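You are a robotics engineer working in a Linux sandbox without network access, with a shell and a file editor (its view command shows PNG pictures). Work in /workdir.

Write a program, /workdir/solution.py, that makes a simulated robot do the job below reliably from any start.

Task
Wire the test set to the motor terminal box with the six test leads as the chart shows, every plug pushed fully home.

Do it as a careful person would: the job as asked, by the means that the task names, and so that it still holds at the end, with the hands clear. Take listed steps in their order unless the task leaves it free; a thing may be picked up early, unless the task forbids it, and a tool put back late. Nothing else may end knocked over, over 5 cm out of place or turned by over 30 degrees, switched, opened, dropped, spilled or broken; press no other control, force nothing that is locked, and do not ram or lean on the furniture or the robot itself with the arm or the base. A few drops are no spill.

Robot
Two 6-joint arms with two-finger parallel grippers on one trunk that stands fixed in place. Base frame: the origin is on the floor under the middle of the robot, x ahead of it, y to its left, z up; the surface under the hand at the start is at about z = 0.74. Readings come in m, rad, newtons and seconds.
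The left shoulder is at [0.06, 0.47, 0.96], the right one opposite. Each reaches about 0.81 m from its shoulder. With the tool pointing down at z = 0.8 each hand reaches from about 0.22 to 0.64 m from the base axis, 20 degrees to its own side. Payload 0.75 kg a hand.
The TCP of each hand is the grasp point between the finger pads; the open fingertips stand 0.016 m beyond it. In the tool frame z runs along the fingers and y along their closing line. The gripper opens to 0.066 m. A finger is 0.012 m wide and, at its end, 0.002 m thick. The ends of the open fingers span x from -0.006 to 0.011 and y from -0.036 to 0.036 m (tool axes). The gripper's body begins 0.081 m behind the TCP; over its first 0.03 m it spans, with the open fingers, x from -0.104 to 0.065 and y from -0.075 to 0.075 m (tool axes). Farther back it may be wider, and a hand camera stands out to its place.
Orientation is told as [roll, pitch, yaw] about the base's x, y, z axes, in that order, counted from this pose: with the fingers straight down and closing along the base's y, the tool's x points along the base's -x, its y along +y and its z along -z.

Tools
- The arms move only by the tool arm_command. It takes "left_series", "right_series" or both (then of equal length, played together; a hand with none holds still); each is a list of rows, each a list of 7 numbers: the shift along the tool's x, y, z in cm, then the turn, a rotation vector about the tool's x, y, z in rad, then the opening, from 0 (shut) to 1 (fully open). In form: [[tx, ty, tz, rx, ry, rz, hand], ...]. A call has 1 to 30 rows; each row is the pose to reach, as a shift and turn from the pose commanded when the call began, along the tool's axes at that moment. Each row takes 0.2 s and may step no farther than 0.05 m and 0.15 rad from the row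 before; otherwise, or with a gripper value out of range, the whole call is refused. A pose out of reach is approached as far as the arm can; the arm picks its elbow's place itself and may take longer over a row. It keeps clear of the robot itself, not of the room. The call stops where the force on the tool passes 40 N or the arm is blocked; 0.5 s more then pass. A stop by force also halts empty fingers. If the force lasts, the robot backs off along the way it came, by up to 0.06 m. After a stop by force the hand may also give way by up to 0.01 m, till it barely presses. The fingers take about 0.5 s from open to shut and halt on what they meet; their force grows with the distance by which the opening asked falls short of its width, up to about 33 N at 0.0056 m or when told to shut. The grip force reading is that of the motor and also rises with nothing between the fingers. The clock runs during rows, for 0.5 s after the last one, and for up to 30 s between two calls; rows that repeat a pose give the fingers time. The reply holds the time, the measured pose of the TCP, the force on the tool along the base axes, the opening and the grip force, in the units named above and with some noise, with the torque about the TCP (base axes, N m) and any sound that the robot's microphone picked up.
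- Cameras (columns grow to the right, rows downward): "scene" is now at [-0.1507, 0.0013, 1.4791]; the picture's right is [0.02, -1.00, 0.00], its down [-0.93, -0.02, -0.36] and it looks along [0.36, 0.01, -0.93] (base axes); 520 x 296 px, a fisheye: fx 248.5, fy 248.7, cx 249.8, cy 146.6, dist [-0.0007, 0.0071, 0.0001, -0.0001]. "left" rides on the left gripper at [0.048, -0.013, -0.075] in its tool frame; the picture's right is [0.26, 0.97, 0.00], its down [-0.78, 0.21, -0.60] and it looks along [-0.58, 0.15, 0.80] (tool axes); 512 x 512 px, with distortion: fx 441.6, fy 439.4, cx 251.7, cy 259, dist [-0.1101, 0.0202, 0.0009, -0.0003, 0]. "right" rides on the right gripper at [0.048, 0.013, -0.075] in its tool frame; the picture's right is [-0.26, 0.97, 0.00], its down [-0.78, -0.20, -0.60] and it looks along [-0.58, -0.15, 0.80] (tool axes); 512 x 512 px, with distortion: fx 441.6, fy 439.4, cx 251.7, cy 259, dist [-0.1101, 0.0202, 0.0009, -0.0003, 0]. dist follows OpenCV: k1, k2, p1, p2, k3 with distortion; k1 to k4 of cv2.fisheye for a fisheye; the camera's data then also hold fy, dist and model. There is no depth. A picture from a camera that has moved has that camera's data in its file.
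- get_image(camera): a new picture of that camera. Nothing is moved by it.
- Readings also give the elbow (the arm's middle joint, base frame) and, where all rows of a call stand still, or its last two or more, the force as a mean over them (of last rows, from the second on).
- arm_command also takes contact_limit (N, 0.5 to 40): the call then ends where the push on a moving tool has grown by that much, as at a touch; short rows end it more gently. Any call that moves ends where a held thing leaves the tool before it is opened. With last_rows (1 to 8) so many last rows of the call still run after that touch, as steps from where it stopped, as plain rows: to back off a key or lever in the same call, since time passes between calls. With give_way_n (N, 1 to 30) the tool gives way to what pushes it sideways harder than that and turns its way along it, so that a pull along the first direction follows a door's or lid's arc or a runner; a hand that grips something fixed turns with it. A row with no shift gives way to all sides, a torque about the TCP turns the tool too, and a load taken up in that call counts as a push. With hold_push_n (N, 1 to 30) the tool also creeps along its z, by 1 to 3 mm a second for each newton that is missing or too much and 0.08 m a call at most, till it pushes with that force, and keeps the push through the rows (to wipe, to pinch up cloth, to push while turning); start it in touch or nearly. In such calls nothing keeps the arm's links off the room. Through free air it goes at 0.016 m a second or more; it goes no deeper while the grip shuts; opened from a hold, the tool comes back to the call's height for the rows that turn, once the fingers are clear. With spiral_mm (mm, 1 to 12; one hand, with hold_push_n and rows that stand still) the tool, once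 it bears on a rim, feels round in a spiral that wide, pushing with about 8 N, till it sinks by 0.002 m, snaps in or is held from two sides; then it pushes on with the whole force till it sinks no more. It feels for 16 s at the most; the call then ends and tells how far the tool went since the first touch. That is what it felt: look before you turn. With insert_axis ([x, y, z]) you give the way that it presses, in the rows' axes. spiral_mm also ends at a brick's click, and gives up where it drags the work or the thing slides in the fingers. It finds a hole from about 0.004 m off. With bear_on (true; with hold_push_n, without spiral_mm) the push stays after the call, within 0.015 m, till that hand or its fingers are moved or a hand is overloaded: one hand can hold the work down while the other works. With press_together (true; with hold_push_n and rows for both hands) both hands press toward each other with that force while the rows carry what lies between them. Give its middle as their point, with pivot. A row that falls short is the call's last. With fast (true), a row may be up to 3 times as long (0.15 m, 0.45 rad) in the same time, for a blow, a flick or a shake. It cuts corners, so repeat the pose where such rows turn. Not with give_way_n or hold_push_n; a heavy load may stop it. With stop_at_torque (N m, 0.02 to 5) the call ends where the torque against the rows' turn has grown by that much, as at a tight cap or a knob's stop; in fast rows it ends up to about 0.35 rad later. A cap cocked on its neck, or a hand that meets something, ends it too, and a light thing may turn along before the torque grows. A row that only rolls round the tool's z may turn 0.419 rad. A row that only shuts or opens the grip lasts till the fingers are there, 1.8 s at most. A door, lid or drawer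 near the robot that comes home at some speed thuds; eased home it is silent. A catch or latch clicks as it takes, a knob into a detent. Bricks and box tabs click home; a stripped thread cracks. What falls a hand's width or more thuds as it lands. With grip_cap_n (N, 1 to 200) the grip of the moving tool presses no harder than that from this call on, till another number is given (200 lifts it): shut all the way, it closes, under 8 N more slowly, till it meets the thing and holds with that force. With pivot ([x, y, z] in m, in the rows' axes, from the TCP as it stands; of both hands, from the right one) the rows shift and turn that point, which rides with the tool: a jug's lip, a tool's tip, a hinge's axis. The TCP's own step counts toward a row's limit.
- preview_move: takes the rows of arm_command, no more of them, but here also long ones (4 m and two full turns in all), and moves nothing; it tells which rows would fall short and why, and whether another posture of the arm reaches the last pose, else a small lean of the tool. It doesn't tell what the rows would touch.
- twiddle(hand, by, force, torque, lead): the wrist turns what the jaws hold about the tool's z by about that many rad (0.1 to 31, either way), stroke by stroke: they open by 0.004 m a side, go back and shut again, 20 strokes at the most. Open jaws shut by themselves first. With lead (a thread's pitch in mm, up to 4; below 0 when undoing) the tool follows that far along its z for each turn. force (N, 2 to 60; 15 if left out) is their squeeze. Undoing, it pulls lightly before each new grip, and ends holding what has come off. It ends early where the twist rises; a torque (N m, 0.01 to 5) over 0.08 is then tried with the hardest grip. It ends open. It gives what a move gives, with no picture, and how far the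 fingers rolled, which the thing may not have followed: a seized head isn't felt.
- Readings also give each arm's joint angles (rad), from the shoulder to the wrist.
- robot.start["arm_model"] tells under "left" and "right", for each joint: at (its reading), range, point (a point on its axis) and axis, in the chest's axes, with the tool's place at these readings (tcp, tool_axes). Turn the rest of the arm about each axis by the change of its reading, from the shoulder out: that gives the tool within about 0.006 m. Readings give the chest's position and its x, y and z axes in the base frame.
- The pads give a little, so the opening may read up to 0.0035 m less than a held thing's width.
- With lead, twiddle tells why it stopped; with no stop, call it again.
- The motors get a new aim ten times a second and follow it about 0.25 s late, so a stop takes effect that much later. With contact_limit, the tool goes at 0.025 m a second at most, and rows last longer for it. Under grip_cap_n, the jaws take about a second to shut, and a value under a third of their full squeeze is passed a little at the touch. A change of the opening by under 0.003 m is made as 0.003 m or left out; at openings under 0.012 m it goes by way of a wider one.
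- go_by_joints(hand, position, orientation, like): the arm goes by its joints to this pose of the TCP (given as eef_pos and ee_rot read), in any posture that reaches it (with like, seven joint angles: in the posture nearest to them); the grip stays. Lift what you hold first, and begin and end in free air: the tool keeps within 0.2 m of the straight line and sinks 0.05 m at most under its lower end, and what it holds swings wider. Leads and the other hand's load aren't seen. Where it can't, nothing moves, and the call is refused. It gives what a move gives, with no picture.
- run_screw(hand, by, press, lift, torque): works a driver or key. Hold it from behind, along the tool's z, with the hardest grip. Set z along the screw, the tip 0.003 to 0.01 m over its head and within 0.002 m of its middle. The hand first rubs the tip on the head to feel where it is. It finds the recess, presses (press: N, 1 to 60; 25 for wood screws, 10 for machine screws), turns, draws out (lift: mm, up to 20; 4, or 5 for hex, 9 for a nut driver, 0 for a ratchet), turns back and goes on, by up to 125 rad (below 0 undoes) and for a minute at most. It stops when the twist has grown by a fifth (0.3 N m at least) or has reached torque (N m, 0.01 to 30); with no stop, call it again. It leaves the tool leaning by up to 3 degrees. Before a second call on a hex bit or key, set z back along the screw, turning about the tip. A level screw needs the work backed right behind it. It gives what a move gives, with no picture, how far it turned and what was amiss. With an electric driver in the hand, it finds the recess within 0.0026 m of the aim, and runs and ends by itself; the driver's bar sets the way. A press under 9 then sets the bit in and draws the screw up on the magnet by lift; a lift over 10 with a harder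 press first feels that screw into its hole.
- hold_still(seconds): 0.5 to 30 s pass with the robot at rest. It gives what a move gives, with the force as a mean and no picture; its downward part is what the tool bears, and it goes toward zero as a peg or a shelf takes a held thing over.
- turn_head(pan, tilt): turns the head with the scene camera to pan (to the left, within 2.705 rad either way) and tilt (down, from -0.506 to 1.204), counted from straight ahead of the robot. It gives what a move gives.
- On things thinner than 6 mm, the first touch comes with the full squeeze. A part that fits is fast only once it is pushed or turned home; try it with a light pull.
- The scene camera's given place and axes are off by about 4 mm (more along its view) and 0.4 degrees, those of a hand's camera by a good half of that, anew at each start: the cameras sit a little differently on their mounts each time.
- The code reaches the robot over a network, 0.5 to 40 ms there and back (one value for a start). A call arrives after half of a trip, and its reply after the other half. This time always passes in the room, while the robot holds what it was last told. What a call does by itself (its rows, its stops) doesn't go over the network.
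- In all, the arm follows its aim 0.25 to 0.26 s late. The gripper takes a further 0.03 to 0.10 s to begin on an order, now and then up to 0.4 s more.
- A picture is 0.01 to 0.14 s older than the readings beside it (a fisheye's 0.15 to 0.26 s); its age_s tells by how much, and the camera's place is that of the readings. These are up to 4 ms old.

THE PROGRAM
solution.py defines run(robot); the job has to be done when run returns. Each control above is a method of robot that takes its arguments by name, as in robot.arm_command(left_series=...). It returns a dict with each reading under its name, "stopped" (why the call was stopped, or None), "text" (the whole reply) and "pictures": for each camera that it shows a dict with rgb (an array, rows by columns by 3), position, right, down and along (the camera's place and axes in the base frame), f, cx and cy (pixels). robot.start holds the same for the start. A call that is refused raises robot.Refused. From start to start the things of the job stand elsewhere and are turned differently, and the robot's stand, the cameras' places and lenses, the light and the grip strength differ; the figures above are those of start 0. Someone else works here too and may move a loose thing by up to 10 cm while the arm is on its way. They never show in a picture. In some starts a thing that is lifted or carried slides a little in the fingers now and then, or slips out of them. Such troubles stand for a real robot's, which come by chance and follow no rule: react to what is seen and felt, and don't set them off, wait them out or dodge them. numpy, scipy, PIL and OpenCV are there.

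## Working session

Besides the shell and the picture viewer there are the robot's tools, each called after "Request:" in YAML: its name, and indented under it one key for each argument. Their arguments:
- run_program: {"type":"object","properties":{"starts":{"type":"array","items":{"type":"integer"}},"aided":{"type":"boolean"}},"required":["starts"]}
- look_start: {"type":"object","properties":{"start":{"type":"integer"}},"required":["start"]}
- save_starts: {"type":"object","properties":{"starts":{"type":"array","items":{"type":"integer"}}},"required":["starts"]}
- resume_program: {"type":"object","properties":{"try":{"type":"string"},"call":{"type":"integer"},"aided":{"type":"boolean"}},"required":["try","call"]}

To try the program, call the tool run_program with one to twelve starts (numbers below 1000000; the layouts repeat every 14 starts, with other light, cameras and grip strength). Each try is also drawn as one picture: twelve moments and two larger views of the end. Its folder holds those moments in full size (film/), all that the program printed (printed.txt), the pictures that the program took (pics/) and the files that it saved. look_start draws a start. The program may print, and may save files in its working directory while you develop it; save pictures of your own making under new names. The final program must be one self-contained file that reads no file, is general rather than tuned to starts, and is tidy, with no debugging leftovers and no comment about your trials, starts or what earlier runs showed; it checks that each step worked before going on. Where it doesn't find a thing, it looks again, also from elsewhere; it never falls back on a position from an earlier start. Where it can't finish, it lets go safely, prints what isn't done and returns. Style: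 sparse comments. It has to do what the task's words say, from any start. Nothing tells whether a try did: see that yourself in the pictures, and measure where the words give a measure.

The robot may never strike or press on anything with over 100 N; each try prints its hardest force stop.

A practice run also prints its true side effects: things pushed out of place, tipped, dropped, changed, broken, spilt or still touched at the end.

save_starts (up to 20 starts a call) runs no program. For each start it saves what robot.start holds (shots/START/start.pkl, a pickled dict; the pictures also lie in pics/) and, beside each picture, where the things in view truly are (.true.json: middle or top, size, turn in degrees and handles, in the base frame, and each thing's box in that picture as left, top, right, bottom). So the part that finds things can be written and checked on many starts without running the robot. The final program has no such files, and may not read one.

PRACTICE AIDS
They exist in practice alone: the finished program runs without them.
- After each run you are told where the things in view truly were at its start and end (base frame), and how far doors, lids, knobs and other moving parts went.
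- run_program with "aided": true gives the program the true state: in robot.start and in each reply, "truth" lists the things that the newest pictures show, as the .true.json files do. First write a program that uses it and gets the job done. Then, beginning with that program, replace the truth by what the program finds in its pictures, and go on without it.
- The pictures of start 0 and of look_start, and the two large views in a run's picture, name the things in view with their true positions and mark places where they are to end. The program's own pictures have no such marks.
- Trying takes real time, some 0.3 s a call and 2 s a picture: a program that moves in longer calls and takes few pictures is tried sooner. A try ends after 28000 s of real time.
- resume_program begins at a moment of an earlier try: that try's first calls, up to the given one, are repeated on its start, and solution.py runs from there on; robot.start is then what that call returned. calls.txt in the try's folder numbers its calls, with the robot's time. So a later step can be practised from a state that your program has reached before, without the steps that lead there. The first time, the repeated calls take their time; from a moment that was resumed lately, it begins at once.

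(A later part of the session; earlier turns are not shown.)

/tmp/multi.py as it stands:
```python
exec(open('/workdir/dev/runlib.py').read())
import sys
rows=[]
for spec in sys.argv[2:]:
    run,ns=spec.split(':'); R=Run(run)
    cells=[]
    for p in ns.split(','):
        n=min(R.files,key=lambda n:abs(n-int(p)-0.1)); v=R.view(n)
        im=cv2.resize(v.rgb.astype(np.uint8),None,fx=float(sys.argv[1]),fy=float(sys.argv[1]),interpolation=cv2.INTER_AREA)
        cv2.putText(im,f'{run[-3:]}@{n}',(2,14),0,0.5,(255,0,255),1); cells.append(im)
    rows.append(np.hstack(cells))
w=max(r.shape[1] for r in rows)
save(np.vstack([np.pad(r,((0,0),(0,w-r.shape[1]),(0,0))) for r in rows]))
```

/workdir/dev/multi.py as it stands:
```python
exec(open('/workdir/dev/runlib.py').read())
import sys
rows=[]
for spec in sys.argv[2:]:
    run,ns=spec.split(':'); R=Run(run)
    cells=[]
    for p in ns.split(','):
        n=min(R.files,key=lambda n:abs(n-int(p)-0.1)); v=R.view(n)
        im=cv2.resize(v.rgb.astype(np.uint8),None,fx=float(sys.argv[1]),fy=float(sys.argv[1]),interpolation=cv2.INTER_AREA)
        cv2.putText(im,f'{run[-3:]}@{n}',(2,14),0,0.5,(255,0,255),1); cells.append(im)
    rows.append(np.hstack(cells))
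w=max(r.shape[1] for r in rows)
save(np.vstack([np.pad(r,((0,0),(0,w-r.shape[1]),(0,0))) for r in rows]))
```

Request:
run_program:
  starts: [217,200,201,202,206,207,211,212,214,219,224,227]

```text
start 217: the program ran to its end; ended at 1437 s after 1302 calls; force stops 0; side effects: none; picture: runs/031_start217/film.png
truly, at the start (base frame, m): blue test lead middle [0.437, 0.295, 0.744]; blue plug middle [0.56, 0.351, 0.746], turned -71.0 degrees; blue plug middle [0.582, 0.286, 0.746], turned -71.0 degrees; white test lead middle [0.379, 0.271, 0.743]; white plug middle [0.512, 0.239, 0.746], turned -118.0 degrees; white plug middle [0.48, 0.178, 0.746], turned -118.0 degrees; red test lead middle [0.352, -0.011, 0.742]; red plug middle [0.464, 0.046, 0.746], turned -60.0 degrees; red plug middle [0.498, -0.013, 0.746], turned -60.0 degrees; black test lead middle [0.285, -0.136, 0.745]; black plug middle [0.408, -0.075, 0.746], turned -78.0 degrees; black plug middle [0.422, -0.141, 0.746], turned -79.0 degrees; yellow test lead middle [0.275, -0.196, 0.743]; yellow plug middle [0.411, -0.23, 0.746], turned -113.0 degrees; yellow plug middle [0.38, -0.292, 0.746], turned -119.0 degrees; green test lead middle [0.446, -0.43, 0.743]
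truly, at the end (base frame, m): blue test lead middle [0.418, -0.044, 0.774]; blue plug middle [0.527, 0.104, 0.795], turned -90.0 degrees; blue plug middle [0.526, -0.204, 0.795], turned -90.0 degrees; white test lead middle [0.424, -0.125, 0.772]; white plug middle [0.527, 0.028, 0.795], turned -89.0 degrees; red test lead middle [0.421, 0.033, 0.766]; black test lead middle [0.41, -0.125, 0.764]; black plug middle [0.527, -0.01, 0.795], turned -90.0 degrees; yellow test lead middle [0.404, 0.024, 0.766]; yellow plug middle [0.527, -0.09, 0.795], turned -90.0 degrees; green test lead middle [0.407, -0.037, 0.793]; green plug middle [0.526, 0.066, 0.795], turned -90.0 degrees; green plug middle [0.527, -0.166, 0.795], turned -90.0 degrees

start 200: the program ran to its end; ended at 1622 s after 1406 calls; force stops 2, the hardest at 40 N; side effects: none; picture: runs/031_start200/film.png
truly, at the start (base frame, m): blue test lead middle [0.374, 0.438, 0.743]; blue plug middle [0.503, 0.495, 0.746], turned -80.0 degrees; blue plug middle [0.515, 0.427, 0.746], turned -80.0 degrees; white test lead middle [0.459, 0.386, 0.743]; white plug middle [0.584, 0.433, 0.746], turned -125.0 degrees; white plug middle [0.546, 0.377, 0.746], turned -125.0 degrees; red test lead middle [0.351, 0.292, 0.743]; red plug middle [0.484, 0.243, 0.746], turned -124.0 degrees; red plug middle [0.446, 0.187, 0.746], turned -124.0 degrees; black test lead middle [0.328, -0.047, 0.743]; black plug middle [0.426, 0.049, 0.746], turned -59.0 degrees; black plug middle [0.46, -0.01, 0.746], turned -59.0 degrees; yellow test lead middle [0.271, -0.146, 0.743]; yellow plug middle [0.364, -0.04, 0.746], turned -55.0 degrees; yellow plug middle [0.403, -0.095, 0.746], turned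 -55.0 degrees; green test lead middle [0.257, -0.272, 0.743]
truly, at the end (base frame, m): blue test lead middle [0.418, 0.101, 0.775]; blue plug middle [0.527, -0.054, 0.795], turned -90.0 degrees; white test lead middle [0.449, 0.007, 0.785]; red test lead middle [0.418, 0.177, 0.768]; red plug middle [0.527, 0.022, 0.795], turned -90.0 degrees; black test lead middle [0.412, 0.026, 0.761]; black plug middle [0.527, 0.14, 0.795], turned -90.0 degrees; black plug middle [0.527, -0.092, 0.795], turned -90.0 degrees; yellow test lead middle [0.406, 0.18, 0.763]; yellow plug middle [0.527, 0.06, 0.795], turned -90.0 degrees; green test lead middle [0.418, 0.112, 0.765]; green plug middle [0.527, -0.016, 0.795], turned -90.0 degrees

start 201: the program ran to its end; ended at 1337 s after 1234 calls; force stops 0; side effects: none; picture: runs/031_start201/film.png
truly, at the start (base frame, m): blue test lead middle [0.345, 0.311, 0.743]; blue plug middle [0.482, 0.276, 0.746], turned -90.0 degrees; white test lead middle [0.359, 0.119, 0.743]; white plug middle [0.477, 0.188, 0.746], turned -74.0 degrees; white plug middle [0.496, 0.122, 0.746], turned -74.0 degrees; red test lead middle [0.323, -0.032, 0.743]; red plug middle [0.444, 0.041, 0.746], turned -73.0 degrees; red plug middle [0.464, -0.024, 0.746], turned -73.0 degrees; black test lead middle [0.313, -0.153, 0.743]; black plug middle [0.442, -0.1, 0.746], turned -84.0 degrees; black plug middle [0.445, -0.165, 0.747], turned -81.0 degrees; yellow test lead middle [0.352, -0.201, 0.743]; yellow plug middle [0.492, -0.21, 0.746], turned -106.0 degrees; yellow plug middle [0.473, -0.273, 0.746], turned -114.0 degrees; green test lead middle [0.332, -0.355, 0.743]; green plug middle [0.468, -0.338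, 0.746], turned -97.0 degrees
truly, at the end (base frame, m): blue test lead middle [0.418, -0.048, 0.772]; blue plug middle [0.526, 0.104, 0.795], turned -90.0 degrees; blue plug middle [0.527, -0.204, 0.795], turned -90.0 degrees; white test lead middle [0.429, -0.121, 0.773]; white plug middle [0.527, 0.028, 0.795], turned -90.0 degrees; red test lead middle [0.42, 0.027, 0.766]; black test lead middle [0.437, -0.089, 0.769]; black plug middle [0.527, -0.01, 0.795], turned -90.0 degrees; yellow test lead middle [0.431, 0.016, 0.774]; yellow plug middle [0.527, -0.09, 0.795], turned -90.0 degrees; green test lead middle [0.408, -0.053, 0.769]; green plug middle [0.527, 0.066, 0.795], turned -90.0 degrees; green plug middle [0.527, -0.166, 0.795], turned -90.0 degrees

start 202: the program ran to its end; ended at 1285 s after 1184 calls; force stops 0; side effects: none; picture: runs/031_start202/film.png
truly, at the start (base frame, m): blue test lead middle [0.345, 0.373, 0.743]; blue plug middle [0.486, 0.377, 0.746], turned -102.0 degrees; blue plug middle [0.471, 0.311, 0.746], turned -102.0 degrees; white test lead middle [0.329, 0.166, 0.743]; white plug middle [0.435, 0.25, 0.746], turned -64.0 degrees; white plug middle [0.465, 0.189, 0.746], turned -65.0 degrees; red test lead middle [0.357, 0.066, 0.743]; red plug middle [0.48, 0.137, 0.746], turned -75.0 degrees; red plug middle [0.498, 0.071, 0.746], turned -74.0 degrees; black test lead middle [0.302, 0.036, 0.744]; black plug middle [0.436, 0.008, 0.747], turned -110.0 degrees; black plug middle [0.406, -0.053, 0.746], turned -117.0 degrees; yellow test lead middle [0.294, -0.282, 0.743]; yellow plug middle [0.379, -0.169, 0.746], turned -51.0 degrees; yellow plug middle [0.422, -0.222, 0.746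], turned -51.0 degrees; green test lead middle [0.402, -0.343, 0.743]
truly, at the end (base frame, m): blue test lead middle [0.417, -0.005, 0.775]; blue plug middle [0.526, -0.154, 0.795], turned -90.0 degrees; white test lead middle [0.425, -0.076, 0.771]; white plug middle [0.527, 0.078, 0.795], turned -89.0 degrees; red test lead middle [0.419, 0.079, 0.766]; red plug middle [0.527, -0.078, 0.795], turned -90.0 degrees; black test lead middle [0.438, -0.081, 0.778]; black plug middle [0.527, -0.192, 0.795], turned 84.0 degrees; yellow test lead middle [0.404, 0.073, 0.766]; yellow plug middle [0.527, -0.04, 0.795], turned -90.0 degrees; green test lead middle [0.409, -0.006, 0.768]; green plug middle [0.527, 0.116, 0.795], turned -90.0 degrees; green plug middle [0.527, -0.116, 0.795], turned -90.0 degrees

start 206: the program ran to its end; ended at 1427 s after 1293 calls; force stops 0; side effects: none; picture: runs/031_start206/film.png
truly, at the start (base frame, m): blue test lead middle [0.459, 0.425, 0.743]; blue plug middle [0.599, 0.444, 0.746], turned -69.0 degrees; white test lead middle [0.345, 0.288, 0.743]; white plug middle [0.48, 0.308, 0.746], turned -96.0 degrees; white plug middle [0.473, 0.241, 0.746], turned -96.0 degrees; red test lead middle [0.36, 0.155, 0.743]; red plug middle [0.499, 0.181, 0.746], turned -93.0 degrees; red plug middle [0.495, 0.113, 0.746], turned -93.0 degrees; black test lead middle [0.358, 0.013, 0.743]; black plug middle [0.495, 0.018, 0.746], turned -102.0 degrees; black plug middle [0.481, -0.049, 0.746], turned -104.0 degrees; yellow test lead middle [0.36, -0.095, 0.743]; yellow plug middle [0.495, -0.136, 0.746], turned -121.0 degrees; yellow plug middle [0.46, -0.194, 0.746], turned -121.0 degrees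; green test lead middle [0.369, -0.388, 0.743]; green plug middle [0.488, -0.32, 0.746], turned -75.0 degrees
truly, at the end (base frame, m): blue test lead middle [0.448, 0.05, 0.794]; blue plug middle [0.527, -0.104, 0.795], turned 90.0 degrees; white test lead middle [0.423, -0.026, 0.772]; white plug middle [0.527, 0.128, 0.795], turned -90.0 degrees; white plug middle [0.526, -0.18, 0.795], turned -90.0 degrees; red test lead middle [0.422, 0.125, 0.762]; red plug middle [0.527, -0.028, 0.795], turned -90.0 degrees; black test lead middle [0.41, -0.028, 0.763]; black plug middle [0.527, 0.09, 0.795], turned -90.0 degrees; black plug middle [0.527, -0.142, 0.795], turned -90.0 degrees; yellow test lead middle [0.404, 0.124, 0.766]; yellow plug middle [0.527, 0.01, 0.795], turned -90.0 degrees; green test lead middle [0.41, 0.044, 0.767]; green plug middle [0.527, 0.166, 0.795], turned -90.0 degrees; green plug middle [0.527, -0.066, 0.795], turned -90.0 degrees

start 207: the program ran to its end; ended at 1560 s after 1412 calls; force stops 0; side effects: none; picture: runs/031_start207/film.png
truly, at the start (base frame, m): blue test lead middle [0.284, 0.259, 0.743]; blue plug middle [0.416, 0.311, 0.746], turned -83.0 degrees; blue plug middle [0.424, 0.243, 0.746], turned -83.0 degrees; white test lead middle [0.477, 0.355, 0.743]; white plug middle [0.604, 0.303, 0.746], turned -126.0 degrees; white plug middle [0.563, 0.249, 0.746], turned -126.0 degrees; red test lead middle [0.311, 0.003, 0.743]; red plug middle [0.441, 0.062, 0.746], turned -80.0 degrees; red plug middle [0.45, -0.004, 0.746], turned -82.0 degrees; black test lead middle [0.317, -0.095, 0.745]; black plug middle [0.45, -0.112, 0.746], turned -115.0 degrees; black plug middle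 [0.415, -0.205, 0.746], turned -132.0 degrees; yellow test lead middle [0.349, -0.18, 0.743]; yellow plug middle [0.489, -0.161, 0.746], turned -103.0 degrees; yellow plug middle [0.48, -0.228, 0.746], turned -94.0 degrees; green test lead middle [0.428, -0.376, 0.743]
truly, at the end (base frame, m): blue test lead middle [0.419, -0.052, 0.768]; blue plug middle [0.527, 0.104, 0.795], turned -90.0 degrees; blue plug middle [0.527, -0.204, 0.795], turned -90.0 degrees; white test lead middle [0.441, -0.115, 0.783]; white plug middle [0.527, 0.028, 0.795], turned 91.0 degrees; red test lead middle [0.421, 0.025, 0.764]; red plug middle [0.527, -0.128, 0.795], turned -90.0 degrees; black test lead middle [0.41, -0.129, 0.764]; black plug middle [0.526, -0.01, 0.795], turned -90.0 degrees; yellow test lead middle [0.405, 0.027, 0.764]; yellow plug middle [0.527, -0.09, 0.795], turned -90.0 degrees; green test lead middle [0.41, -0.049, 0.773]; green plug middle [0.527, 0.066, 0.795], turned -89.0 degrees; green plug middle [0.527, -0.166, 0.795], turned -102.0 degrees

start 211: the program ran to its end; ended at 1327 s after 1211 calls; force stops 0; side effects: none; picture: runs/031_start211/film.png
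truly, at the start (base frame, m): blue test lead middle [0.357, 0.414, 0.743]; blue plug middle [0.495, 0.383, 0.746], turned -116.0 degrees; blue plug middle [0.464, 0.322, 0.746], turned -117.0 degrees; white test lead middle [0.302, 0.255, 0.743]; white plug middle [0.438, 0.27, 0.746], turned -98.0 degrees; white plug middle [0.428, 0.202, 0.746], turned -98.0 degrees; red test lead middle [0.3, 0.006, 0.743]; red plug middle [0.411, 0.094, 0.746], turned -65.0 degrees; red plug middle [0.439, 0.032, 0.746], turned -66.0 degrees; black test lead middle [0.355, -0.119, 0.743]; black plug middle [0.479, -0.058, 0.746], turned -79.0 degrees; black plug middle [0.49, -0.125, 0.746], turned -75.0 degrees; yellow test lead middle [0.307, -0.173, 0.744]; yellow plug middle [0.44, -0.196, 0.747], turned -107.0 degrees; yellow plug middle [0.421, -0.266, 0.746], turned -118.0 degrees; green test lead middle [0.443, -0.352, 0.743]
truly, at the end (base frame, m): blue test lead middle [0.417, 0.0, 0.773]; blue plug middle [0.527, -0.154, 0.795], turned -90.0 degrees; white test lead middle [0.425, -0.075, 0.772]; white plug middle [0.527, 0.078, 0.795], turned -90.0 degrees; red test lead middle [0.42, 0.077, 0.765]; red plug middle [0.527, -0.078, 0.795], turned -90.0 degrees; black test lead middle [0.41, -0.074, 0.764]; black plug middle [0.527, 0.04, 0.795], turned -90.0 degrees; black plug middle [0.527, -0.192, 0.795], turned -90.0 degrees; yellow test lead middle [0.404, 0.074, 0.766]; yellow plug middle [0.527, -0.04, 0.795], turned -90.0 degrees; green test lead middle [0.412, -0.012, 0.77]; green plug middle [0.526, 0.116, 0.795], turned -90.0 degrees; green plug middle [0.527, -0.116, 0.795], turned -90.0 degrees

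start 212: the program ran to its end; ended at 1440 s after 1301 calls; force stops 0; side effects: none; picture: runs/031_start212/film.png
truly, at the start (base frame, m): blue test lead middle [0.436, 0.383, 0.743]; blue plug middle [0.566, 0.414, 0.746], turned -89.0 degrees; blue plug middle [0.579, 0.346, 0.746], turned -99.0 degrees; white test lead middle [0.365, 0.284, 0.743]; white plug middle [0.5, 0.261, 0.746], turned -117.0 degrees; white plug middle [0.471, 0.199, 0.746], turned -116.0 degrees; red test lead middle [0.296, 0.034, 0.743]; red plug middle [0.428, 0.083, 0.746], turned -83.0 degrees; red plug middle [0.436, 0.016, 0.746], turned -83.0 degrees; black test lead middle [0.299, -0.113, 0.743]; black plug middle [0.428, -0.069, 0.746], turned -85.0 degrees; black plug middle [0.434, -0.137, 0.746], turned -86.0 degrees; yellow test lead middle [0.339, -0.211, 0.743]; yellow plug middle [0.479, -0.193, 0.746], turned -97.0 degrees; yellow plug middle [0.47, -0.261, 0.746], turned -97.0 degrees; green test lead middle [0.394, -0.353, 0.743]
truly, at the end (base frame, m): blue test lead middle [0.419, 0.005, 0.772]; white test lead middle [0.424, -0.074, 0.773]; white plug middle [0.527, 0.078, 0.795], turned -90.0 degrees; red test lead middle [0.42, 0.077, 0.765]; red plug middle [0.527, -0.078, 0.795], turned -90.0 degrees; black test lead middle [0.41, -0.074, 0.764]; black plug middle [0.527, 0.04, 0.795], turned -90.0 degrees; yellow test lead middle [0.404, 0.077, 0.766]; yellow plug middle [0.527, -0.04, 0.795], turned -90.0 degrees; green test lead middle [0.409, -0.006, 0.769]; green plug middle [0.527, -0.116, 0.795], turned -90.0 degrees

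start 214: the program ran to its end; ended at 1295 s after 1178 calls; force stops 0; side effects: none; picture: runs/031_start214/film.png
truly, at the start (base frame, m): blue test lead middle [0.374, 0.438, 0.743]; blue plug middle [0.503, 0.495, 0.746], turned -80.0 degrees; blue plug middle [0.515, 0.427, 0.746], turned -80.0 degrees; white test lead middle [0.459, 0.386, 0.743]; white plug middle [0.584, 0.433, 0.746], turned -125.0 degrees; white plug middle [0.546, 0.377, 0.746], turned -125.0 degrees; red test lead middle [0.351, 0.292, 0.743]; red plug middle [0.484, 0.243, 0.746], turned -124.0 degrees; red plug middle [0.446, 0.187, 0.746], turned -124.0 degrees; black test lead middle [0.328, -0.047, 0.743]; black plug middle [0.426, 0.049, 0.746], turned -59.0 degrees; black plug middle [0.46, -0.01, 0.746], turned -59.0 degrees; yellow test lead middle [0.271, -0.146, 0.743]; yellow plug middle [0.364, -0.04, 0.746], turned -55.0 degrees; yellow plug middle [0.403, -0.095, 0.746], turned -55.0 degrees; green test lead middle [0.257, -0.272, 0.743]
truly, at the end (base frame, m): blue test lead middle [0.418, 0.1, 0.774]; blue plug middle [0.527, -0.054, 0.795], turned -91.0 degrees; white test lead middle [0.448, 0.016, 0.781]; white plug middle [0.527, -0.13, 0.795], turned -91.0 degrees; red test lead middle [0.419, 0.174, 0.77]; red plug middle [0.527, 0.022, 0.795], turned -90.0 degrees; black test lead middle [0.421, 0.047, 0.763]; black plug middle [0.527, 0.14, 0.795], turned -90.0 degrees; black plug middle [0.527, -0.092, 0.795], turned -90.0 degrees; yellow test lead middle [0.411, 0.161, 0.763]; yellow plug middle [0.527, 0.06, 0.795], turned -90.0 degrees; green test lead middle [0.409, 0.099, 0.766]; green plug middle [0.527, -0.016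, 0.795], turned -90.0 degrees

start 219: the program ran to its end; ended at 1375 s after 1264 calls; force stops 0; side effects: none; picture: runs/031_start219/film.png
truly, at the start (base frame, m): blue test lead middle [0.296, 0.216, 0.743]; blue plug middle [0.401, 0.298, 0.746], turned -73.0 degrees; blue plug middle [0.445, 0.234, 0.747], turned -67.0 degrees; white test lead middle [0.347, 0.195, 0.744]; white plug middle [0.48, 0.162, 0.746], turned -120.0 degrees; white plug middle [0.448, 0.102, 0.746], turned -117.0 degrees; red test lead middle [0.387, 0.039, 0.743]; red plug middle [0.473, -0.073, 0.746], turned -129.0 degrees; black test lead middle [0.279, -0.092, 0.744]; black plug middle [0.411, -0.13, 0.746], turned -120.0 degrees; black plug middle [0.376, -0.189, 0.746], turned -120.0 degrees; yellow test lead middle [0.327, -0.153, 0.743]; yellow plug middle [0.464, -0.189, 0.746], turned -118.0 degrees; yellow plug middle [0.431, -0.249, 0.746], turned -118.0 degrees; green test lead middle [0.364, -0.313, 0.743]; green plug middle [0.497, -0.28, 0.746], turned -90.0 degrees
truly, at the end (base frame, m): blue test lead middle [0.437, -0.101, 0.78]; blue plug middle [0.527, 0.054, 0.795], turned 90.0 degrees; white test lead middle [0.426, -0.17, 0.771]; white plug middle [0.527, -0.022, 0.795], turned -90.0 degrees; white plug middle [0.527, -0.33, 0.795], turned -91.0 degrees; red test lead middle [0.42, -0.021, 0.764]; red plug middle [0.527, -0.178, 0.795], turned -90.0 degrees; black test lead middle [0.411, -0.172, 0.762]; black plug middle [0.527, -0.06, 0.795], turned -90.0 degrees; black plug middle [0.527, -0.292, 0.795], turned -90.0 degrees; yellow test lead middle [0.405, -0.028, 0.764]; yellow plug middle [0.527, 0.092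, 0.795], turned -90.0 degrees; yellow plug middle [0.527, -0.14, 0.795], turned -90.0 degrees; green test lead middle [0.418, -0.123, 0.771]; green plug middle [0.527, 0.016, 0.795], turned -89.0 degrees; green plug middle [0.526, -0.216, 0.795], turned -90.0 degrees

start 224: the program ran to its end; ended at 1473 s after 1327 calls; force stops 0; side effects: none; picture: runs/031_start224/film.png
truly, at the start (base frame, m): blue test lead middle [0.419, 0.464, 0.743]; blue plug middle [0.55, 0.411, 0.746], turned -126.0 degrees; blue plug middle [0.51, 0.356, 0.746], turned -126.0 degrees; white test lead middle [0.389, 0.308, 0.743]; white plug middle [0.515, 0.254, 0.746], turned -128.0 degrees; white plug middle [0.474, 0.2, 0.746], turned -127.0 degrees; red test lead middle [0.358, 0.106, 0.743]; red plug middle [0.498, 0.088, 0.746], turned -111.0 degrees; red plug middle [0.474, 0.025, 0.746], turned -111.0 degrees; black test lead middle [0.294, -0.044, 0.743]; black plug middle [0.43, -0.025, 0.746], turned -96.0 degrees; black plug middle [0.423, -0.092, 0.746], turned -96.0 degrees; yellow test lead middle [0.36, -0.27, 0.743]; yellow plug middle [0.468, -0.179, 0.746], turned -64.0 degrees; yellow plug middle [0.498, -0.24, 0.746], turned -64.0 degrees; green test lead middle [0.387, -0.379, 0.743]
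truly, at the end (base frame, m): blue test lead middle [0.442, 0.005, 0.796]; blue plug middle [0.527, -0.154, 0.795], turned -91.0 degrees; white test lead middle [0.424, -0.074, 0.774]; white plug middle [0.527, 0.078, 0.795], turned -90.0 degrees; white plug middle [0.527, -0.23, 0.795], turned -90.0 degrees; red test lead middle [0.419, 0.076, 0.767]; red plug middle [0.527, -0.078, 0.795], turned -90.0 degrees; black test lead middle [0.41, -0.071, 0.764]; black plug middle [0.527, 0.04, 0.795], turned -90.0 degrees; black plug middle [0.527, -0.192, 0.795], turned -90.0 degrees; yellow test lead middle [0.404, 0.073, 0.766]; yellow plug middle [0.527, -0.04, 0.795], turned -90.0 degrees; green test lead middle [0.41, -0.011, 0.769]; green plug middle [0.527, 0.116, 0.795], turned -90.0 degrees; green plug middle [0.527, -0.116, 0.795], turned -90.0 degrees

start 227: the program ran to its end; ended at 1278 s after 1185 calls; force stops 0; side effects: none; picture: runs/031_start227/film.png
truly, at the start (base frame, m): blue test lead middle [0.412, 0.282, 0.743]; blue plug middle [0.548, 0.32, 0.746], turned -89.0 degrees; blue plug middle [0.55, 0.252, 0.746], turned -89.0 degrees; white test lead middle [0.347, 0.123, 0.743]; white plug middle [0.457, 0.199, 0.746], turned -73.0 degrees; white plug middle [0.484, 0.137, 0.746], turned -71.0 degrees; red test lead middle [0.342, 0.082, 0.744]; red plug middle [0.483, 0.093, 0.747], turned -93.0 degrees; black test lead middle [0.311, -0.066, 0.743]; black plug middle [0.442, -0.104, 0.746], turned -120.0 degrees; black plug middle [0.408, -0.163, 0.746], turned -121.0 degrees; yellow test lead middle [0.361, -0.151, 0.743]; yellow plug middle [0.497, -0.19, 0.746], turned -120.0 degrees; yellow plug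 middle [0.463, -0.249, 0.746], turned -120.0 degrees; green test lead middle [0.298, -0.445, 0.743]; green plug middle [0.427, -0.399, 0.746], turned -85.0 degrees
truly, at the end (base frame, m): blue test lead middle [0.419, -0.046, 0.77]; blue plug middle [0.527, 0.104, 0.795], turned -90.0 degrees; blue plug middle [0.526, -0.204, 0.795], turned -90.0 degrees; white test lead middle [0.426, -0.122, 0.77]; white plug middle [0.527, 0.028, 0.795], turned -90.0 degrees; red test lead middle [0.421, 0.025, 0.763]; black test lead middle [0.415, -0.11, 0.763]; black plug middle [0.527, -0.01, 0.795], turned -90.0 degrees; black plug middle [0.527, -0.242, 0.795], turned -90.0 degrees; yellow test lead middle [0.441, -0.004, 0.782]; yellow plug middle [0.526, -0.09, 0.795], turned -90.0 degrees; green test lead middle [0.409, -0.052, 0.767]; green plug middle [0.527, 0.066, 0.795], turned -90.0 degrees; green plug middle [0.527, -0.166, 0.795], turned -90.0 degrees
```

```bash
cd /workdir; cp -r src /tmp/src_031; python dev/ov.py 031 | sed 's/ c[0-9][0-9./]*//g' | cut -c1-900; cat runs/031_*/printed.txt; grep -H "passed its" runs/031_*/log.txt | cut -c1-230; cat runs/031_*/log.txt | grep "] stride True" | awk '{print $4}' | sort -n | uniq -c | tr '\n' ';' | tr -s ' '
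```

```text
200 : BLAl ~15.0 =16.8 BLAr =17.6 yelR YELr STOP@274 =17.1 YELl =17.7 REDl =16.7 REDl =16.7 greR GREr =17.6 GREl =17.4 whiL whiL WHIl =16.0 whiL <811 white plug is no longer seen in fingers> whiL <848 left hand met something> <920 a white plug was not found> whiL STOP@965 <966 left hand met something> whiL bluL bluL BLUl =16.9 BLUl =17.3 HOME11 whiL WHIr =17.3 HOME12

201 : whiL blaR REDl =17.3 REDr =17.5 yelR yelR BLAr =16.7 BLAr =17.3 [415 PULL yel] yelR whiL WHIl =16.9 WHIr =16.5 [637 PULL yel] yelR YELr =17.4 yelR YELl =17.2 bluL BLUl =15.9 bluL BLUr =17.3 greR GREr =16.9 GREr =17.2 HOME12

202 : redL BLAl =17.2 BLAr =17.3 REDl =16.2 redL REDr =17.4 whiL yelR YELr =17.7 YELl =17.2 greR whiL WHIl =16.2 WHIr =17.6 greR greR GREr =17.3 GREl =17.5 bluL BLUl =17.0 bluL BLUr =16.5 HOME12

206 : redL yelR BLAl =16.3 BLAr =17.0 whiL REDl =17.0 REDl =16.4 whiL yelR YELr =17.3 YELl =16.3 whiL WHIl =16.0 WHIr =17.2 greR greR GREr =17.8 greR GREl =17.4 bluL bluL bluL BLUl =17.5 bluL BLUr =17.3 HOME12

207 : yelR blaR REDl =17.4 REDr =18.0 yelR BLAr =16.0 BLAr =17.4 yelR YELr =17.7 YELl =17.7 bluL BLUl =17.4 bluL BLUr =18.0 whiL whiL WHIl =16.9 whiL whiL <922 white plug cannot be taken that way> whiL <946 another cable came up with white plug> whiL <969 fingers did not close on white plug alone> whiL whiL WHIr =18.5 greR greR greR GREr =18.1 greR GREr =17.2 HOME12

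211 : whiL blaR REDl =16.4 redL redL REDr =17.7 yelR BLAl =17.0 BLAr =17.7 whiL WHIl =17.1 WHIr =18.6 yelR YELr =17.7 YELl =17.9 greR greR GREr =17.4 GREl =16.0 bluL BLUl =17.4 bluL BLUr =17.2 HOME12

212 : whiL whiL REDl =17.3 redL REDr =17.4 yelR BLAr =16.9 BLAr =17.2 yelR YELr =17.7 YELl =17.1 whiL WHIl =17.0 WHIr =17.1 bluL bluL BLUl =17.1 bluL BLUr =17.9 greR greR greR greR GREr =17.7 greR GREl =17.6 HOME12

214 : yelR BLAl =17.2 BLAr =17.9 YELr =17.2 YELl =17.9 REDl =18.0 REDl =17.1 greR GREr =17.9 GREl =17.7 whiL whiL WHIl <714 white plug sits askew in fingers> whiL WHIl =16.3 whiL WHIr =19.6 bluL bluL BLUl =17.3 BLUl =17.9 HOME12

217 : whiL REDl =17.4 REDr =17.9 yelR BLAr =17.2 BLAr ~14.3 =17.2 whiL whiL WHIl =16.7 WHIr =18.9 yelR YELr =18.2 YELl =16.0 bluL bluL BLUl =17.3 bluL BLUr =16.9 greR greR greR greR GREr =17.8 GREr =15.7 HOME12

219 : yelR whiL whiL blaR REDl =16.8 REDr =17.3 greR BLAr =17.2 BLAr ~13.3 =17.7 whiL [500 PULL yel] YELl =17.1 YELr =17.6 greR greR whiL WHIl =15.1 STOP@818 STOP@820 STOP@822 STOP@824 =15.8 WHIr =18.0 greR GREr =16.3 GREr =17.8 bluL BLUr =17.4 BLUl =17.3 HOME12

224 : redL yelR BLAl =17.3 BLAr =17.4 whiL whiL REDl =17.3 redL REDr =17.6 whiL yelR YELr =17.6 YELl =17.8 whiL WHIl =16.9 WHIr =17.4 greR greR GREr =17.3 greR GREl =16.9 bluL bluL BLUl =16.5 bluL BLUr =16.6 HOME12

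227 : blaR REDl =17.2 redL REDr =17.8 yelR BLAr =17.1 BLAr =17.6 whiL WHIl =16.7 WHIr =18.0 yelR YELr =15.7 YELl =17.7 bluL bluL BLUl =17.4 BLUr =16.6 greR greR GREr =18.0 greR GREl =16.9 HOME12

runs/031_start200/log.txt:[274]   mv right [518.6  55.1 806.3] q [0.89, 1.13, 0.65, -0.22, 0.81, 1.04] lag [ 66.8 -44.6  32.4] F [-32.3 -21.9   5.3] op 0.0118 stopped in row 4 (right hand): the force on the tool passed its limit a
runs/031_start200/log.txt:[965]   mv left [372.1 229.4 858.5] q [0.8, 0.19, 2.11, -0.5, 0.65, 1.33] lag [-35.  -12.7   2.3] F [ 8.8 -1.5 -5.8] op 0.0028 stopped in row 2 (left hand): the force on the tool passed its limit at 40 N 
 67 0; 1086 1; 1518 2; 1006 3; 547 4; 312 5; 169 6; 122 7; 68 8; 29 9; 16 10; 6 11; 6 12; 2 13; 1 15; 1 17; 1 20; 1 36;
```

```bash
cd /workdir && awk -F'[][]' '$2>=790 && $2<=1000' runs/031_start200/log.txt | grep "==\|!!\|plugs white \[(\|fouled\|hover\|stopped\|held\|stride True [1-9][0-9]" | cut -c1-170; python dev/multi.py 0.55 031_start200:795,799,811,826,830,843 031_start200:853,858,925,945,950,975
```

```text
[794] plugs white [([436.0, 172.0], -8, 0.67)]
[796] == lay white left [0.436 0.172] -8 to [ 0.35  -0.035] -40 0.3561
[798] hover [425.5 173.9 747.2] -12.93 0.01065
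[800] hover [423.9 173.9 747.6] -16.39 0.001628
[802] hover [422.5 174.3 747.1] -17.94 0.001428
[811] !! setback the white plug is no longer seen in the fingers
[813] stride True 17
[831] plugs white [([480.0, 159.0], -9, 0.72)]
[833] == lay white left [0.4796 0.1588] -9 to [ 0.35  -0.035] -40 0.3733
[835] hover [476.5 157.8 750.1] -7.135 0.003265
[837] hover [479.5 157.3 748.3] -4.556 0.003044
[846] held [ 5.6  0.  -3.5 -9.5 39.7 21.9] [0.918 0.    0.75 ] [0.7 0.  1. ] [0.7, 0.68, 0.52]
[846] fouled 0.003831
[847]   mv left [401.1 164.9 827.3] q [0.91, 0.41, 1.99, -1.01, 0.57, 1.75] lag [ 1.5 -3.9 12.8] F [ 0.9 -0.6  1.4] op 0 stopped in row 2 (left hand): the held thing left
[848] !! setback the left hand met something
[920] !! setback a white plug was not found
[929] == check red (0, 0) [15.8 16.  15.7]
[933] == check yellow (1, 0) [17.]
[945] plugs white [([422.0, 162.0], -15, 0.66)]
[947] == lay white left [0.422 0.162] -15 to [0.37  0.282] 20 0.75
[949] hover [413.9 163.8 750.6] -13.84 0.008274
[951] hover [411.9 163.9 751.8] -13.32 0.001982
[953] hover [411.1 163.1 751.8] -13.21 0.001122
[963] stride True 11
[964] stride True 20
[965]   mv left [372.1 229.4 858.5] q [0.8, 0.19, 2.11, -0.5, 0.65, 1.33] lag [-35.  -12.7   2.3] F [ 8.8 -1.5 -5.8] op 0.0028 stopped in row 2 (left hand): the force on 
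[965] stride True 36
[966] !! setback the left hand met something
[968] stride True 11
[969] stride True 12
[975] stride True 12
[976] stride True 12
[977] stride True 11
[978] stride True 10
[982] plugs white [([438.0, 178.0], -8, 0.75)]
[984] == lay white left [0.4382 0.1781] -8 to [0.35   0.2681] 40 0.7074
[986] hover [433.2 177.8 751.2] -8.464 0.005075
[988] hover [433.1 177.6 750.9] -7.542 0.0002592
[990] hover [434.  177.3 750.9] -7.832 0.0009274
[992] hover [433.2 177.8 751. ] -7.496 0.000906
```

View /workdir/dev/v.png

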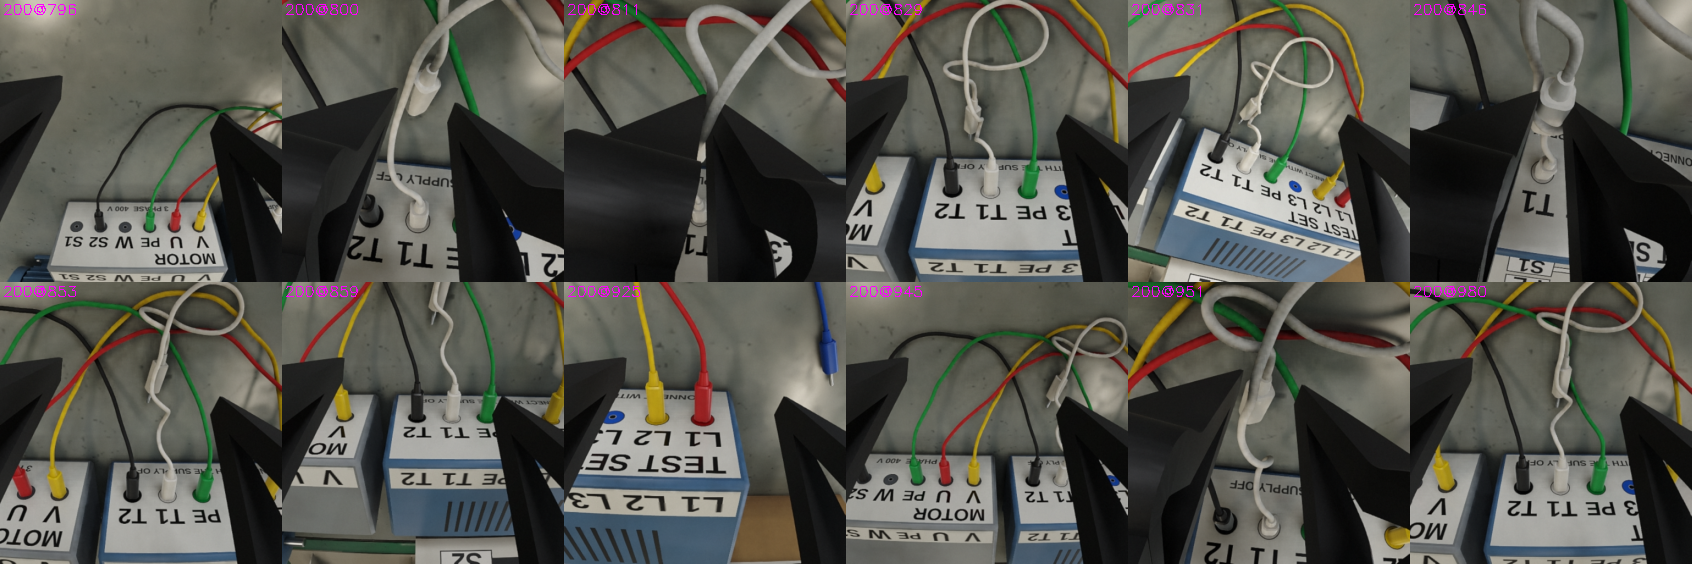

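```bash
cd /workdir && for s in 200 214; do grep "== \(lay\|direct\) white\|plugs white \[(.*(.*\|!!" runs/031_start$s/log.txt | cut -c1-150 | head -24; echo; done;  grep "== \(lay\|direct\) white\|plugs white \[(\|!!" runs/031_start207/log.txt | cut -c1-150 | tail -22; grep "== \(lay\|direct\) green\|plugs green \[(.*(" runs/031_start217/log.txt runs/030_start217/log.txt -h| cut -c1-150 | tail -32
```

```text
[26] plugs white [([600.0, 405.0], -31, 0.82), ([522.0, 357.0], -32, 0.75)]
[28] plugs white [([600.0, 405.0], -31, 0.82), ([522.0, 357.0], -32, 0.75)]
[30] plugs white [([600.0, 405.0], -31, 0.82), ([522.0, 357.0], -32, 0.75)]
[33] plugs white [([600.0, 405.0], -31, 0.82), ([522.0, 357.0], -32, 0.75)]
[35] plugs white [([600.0, 405.0], -31, 0.82), ([522.0, 357.0], -32, 0.75)]
[37] plugs white [([600.0, 405.0], -31, 0.82), ([522.0, 357.0], -32, 0.75)]
[39] plugs white [([600.0, 405.0], -31, 0.82), ([522.0, 357.0], -32, 0.75)]
[348] plugs white [([546.0, 378.0], -37, 0.87), ([588.0, 434.0], -32, 0.79)]
[638] plugs white [([543.0, 380.0], -37, 0.9), ([585.0, 436.0], -33, 0.72)]
[640] == lay white left [0.585 0.436] -33 to [0.41  0.451] 0 0.09317
[675] plugs white [([549.0, 384.0], -30, 0.87), ([419.0, 452.0], -10, 0.79)]
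[677] == lay white left [0.5487 0.3839] -30 to [0.45   0.1669] -20 1.386
[719] plugs white [([421.0, 452.0], 14, 0.84), ([430.0, 175.0], -22, 0.83)]
[719] == direct white left [0.4207 0.4519] 14 (0, 4)
[796] == lay white left [0.436 0.172] -8 to [ 0.35  -0.035] -40 0.3561
[811] !! setback the white plug is no longer seen in the fingers
[833] == lay white left [0.4796 0.1588] -9 to [ 0.35  -0.035] -40 0.3733
[848] !! setback the left hand met something
[920] !! setback a white plug was not found
[947] == lay white left [0.422 0.162] -15 to [0.37  0.282] 20 0.75
[966] !! setback the left hand met something
[984] == lay white left [0.4382 0.1781] -8 to [0.35   0.2681] 40 0.7074
[1272] == lay white left [0.352 0.056] 172 to [ 0.35 -0.05] -40 0.3994
[1311] == direct white right [ 0.3511 -0.0513] -46 (1, 5)

[30] plugs white [([540.0, 383.0], -36, 0.85), ([580.0, 439.0], -31, 0.84)]
[32] plugs white [([540.0, 383.0], -36, 0.85), ([580.0, 439.0], -31, 0.84)]
[34] plugs white [([540.0, 383.0], -36, 0.85), ([580.0, 439.0], -31, 0.84)]
[36] plugs white [([540.0, 383.0], -36, 0.85), ([580.0, 439.0], -31, 0.84)]
[39] plugs white [([540.0, 383.0], -36, 0.85), ([580.0, 439.0], -31, 0.84)]
[41] plugs white [([540.0, 383.0], -36, 0.85), ([580.0, 439.0], -31, 0.84)]
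[43] plugs white [([540.0, 383.0], -36, 0.85), ([580.0, 439.0], -31, 0.84)]
[45] plugs white [([540.0, 383.0], -36, 0.85), ([580.0, 439.0], -31, 0.84)]
[617] plugs white [([544.0, 381.0], -36, 0.85), ([586.0, 437.0], -32, 0.72)]
[619] == lay white left [0.586 0.437] -32 to [0.41  0.437] 20 0.07632
[652] plugs white [([542.0, 387.0], -23, 0.86), ([414.0, 439.0], 6, 0.82)]
[654] == lay white left [0.5416 0.3869] -23 to [0.33   0.1689] -40 1.281
[699] plugs white [([329.0, 155.0], -22, 0.83), ([412.0, 443.0], 7, 0.82)]
[699] == direct white left [0.4116 0.4429] 7 (0, 4)
[714] !! setback the white plug sits askew in the fingers
[744] plugs white [([354.0, 438.0], 1, 0.82), ([329.0, 165.0], -44, 0.77)]
[746] == lay white left [0.354 0.438] 1 to [0.33 0.11] 0 1.736
[785] plugs white [([352.0, 104.0], -9, 0.84), ([336.0, 154.0], -15, 0.83)]
[785] == direct white left [0.3356 0.1537] -15 (0, 4)
[850] == lay white left [0.3516 0.1037] -10 to [ 0.35 -0.02] -40 0.2843
[885] == direct white right [ 0.359 -0.024] -54 (1, 5)

[813] plugs white [([330.0, -36.0], -54, 0.88)]
[815] plugs white [([330.0, -36.0], -54, 0.88)]
[817] plugs white [([330.0, -36.0], -54, 0.89)]
[819] plugs white [([330.0, -36.0], -54, 0.89), ([344.0, 114.0], -10, 0.79)]
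[819] == direct white left [0.344 0.114] -10 (0, 4)
[873] plugs white [([350.0, -44.0], -125, 0.82)]
[875] == lay white left [ 0.35  -0.044] -125 to [0.45 0.01] 20 0.6856
[916] plugs white [([461.0, 11.0], -37, 0.73)]
[918] == lay white left [0.4605 0.0115] -37 to [ 0.33  -0.035] -40 0.4801
[922] !! setback the white plug cannot be taken that way
[929] plugs white [([473.0, -9.0], -47, 0.76)]
[931] == lay white left [ 0.4725 -0.0085] -47 to [ 0.33  -0.035] -40 0.4596
[946] !! setback another cable came up with the white plug
[955] plugs white [([446.0, 11.0], -75, 0.74)]
[957] == lay white left [0.4461 0.0111] -75 to [ 0.33  -0.035] -60 0.4987
[969] !! setback the fingers did not close on the white plug alone
[976] plugs white [([450.0, -15.0], -62, 0.79)]
[978] == lay white left [ 0.4501 -0.0149] -62 to [ 0.33  -0.035] -40 0.4743
[1008] plugs white [([382.0, -41.0], -120, 0.81)]
[1010] == lay white left [ 0.382  -0.0405] -120 to [ 0.33 -0.05] -40 0.6567
[1048] plugs white [([335.0, -51.0], -112, 0.85)]
[1048] == direct white right [ 0.3355 -0.0515] -112 (1, 5)
[39] plugs green [([566.0, -495.0], -14, 0.92), ([588.0, -427.0], -14, 0.91)]
[989] plugs green [([565.0, -495.0], -15, 0.95), ([581.0, -429.0], -14, 0.94)]
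[991] == lay green right [ 0.565 -0.495] -15 to [ 0.41 -0.51] -20 0.2668
[1025] plugs green [([411.0, -510.0], -21, 0.93), ([581.0, -427.0], -8, 0.92)]
[1027] == lay green right [ 0.581 -0.427] -8 to [ 0.35   -0.2246] 20 0.9586
[1066] plugs green [([421.0, -510.0], -61, 0.92), ([352.0, -225.0], 22, 0.92)]
[1068] == lay green right [ 0.3522 -0.2247] 22 to [ 0.35   -0.2696] 20 1.099
[1099] plugs green [([423.0, -510.0], -51, 0.93), ([353.0, -270.0], 21, 0.93)]
[1101] == lay green right [ 0.3526 -0.27  ] 21 to [ 0.35   -0.2246] 20 0.9643
[1135] plugs green [([423.0, -510.0], -37, 0.97), ([352.0, -224.0], 29, 0.93)]
[1135] == direct green right [ 0.4226 -0.5096] -37 (1, 2)
[1193] == direct green right [ 0.3496 -0.2276] -53 (0, 3)
[43] plugs green [([566.0, -493.0], -13, 0.92), ([582.0, -425.0], -14, 0.91)]
[735] plugs green [([564.0, -493.0], -15, 0.96), ([580.0, -427.0], -14, 0.92)]
[737] == lay green right [ 0.564 -0.493] -15 to [ 0.41  -0.508] -20 0.2619
[758] plugs green [([412.0, -511.0], -22, 0.95), ([582.0, -427.0], -10, 0.92)]
[760] == lay green right [ 0.582 -0.427] -10 to [ 0.35   -0.2261] 20 0.9552
[783] plugs green [([351.0, -227.0], 21, 0.93), ([420.0, -509.0], -59, 0.91)]
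[785] == lay green right [ 0.3507 -0.2275] 21 to [ 0.35   -0.2691] 20 1.098
[806] plugs green [([422.0, -507.0], -46, 0.92), ([352.0, -270.0], 21, 0.91)]
[808] == lay green right [ 0.3523 -0.2698] 21 to [ 0.35   -0.2221] 20 0.9622
[829] plugs green [([350.0, -222.0], 30, 0.96), ([420.0, -507.0], -37, 0.95)]
[829] == direct green right [ 0.4198 -0.5071] -37 (1, 2)
[868] == direct green right [ 0.3905 -0.2037] -51 (0, 3)
[883] == direct green left [ 0.485  -0.0365] -16 (0, 3)
[890] == direct green left [ 0.479  -0.0345] -14 (0, 3)
```

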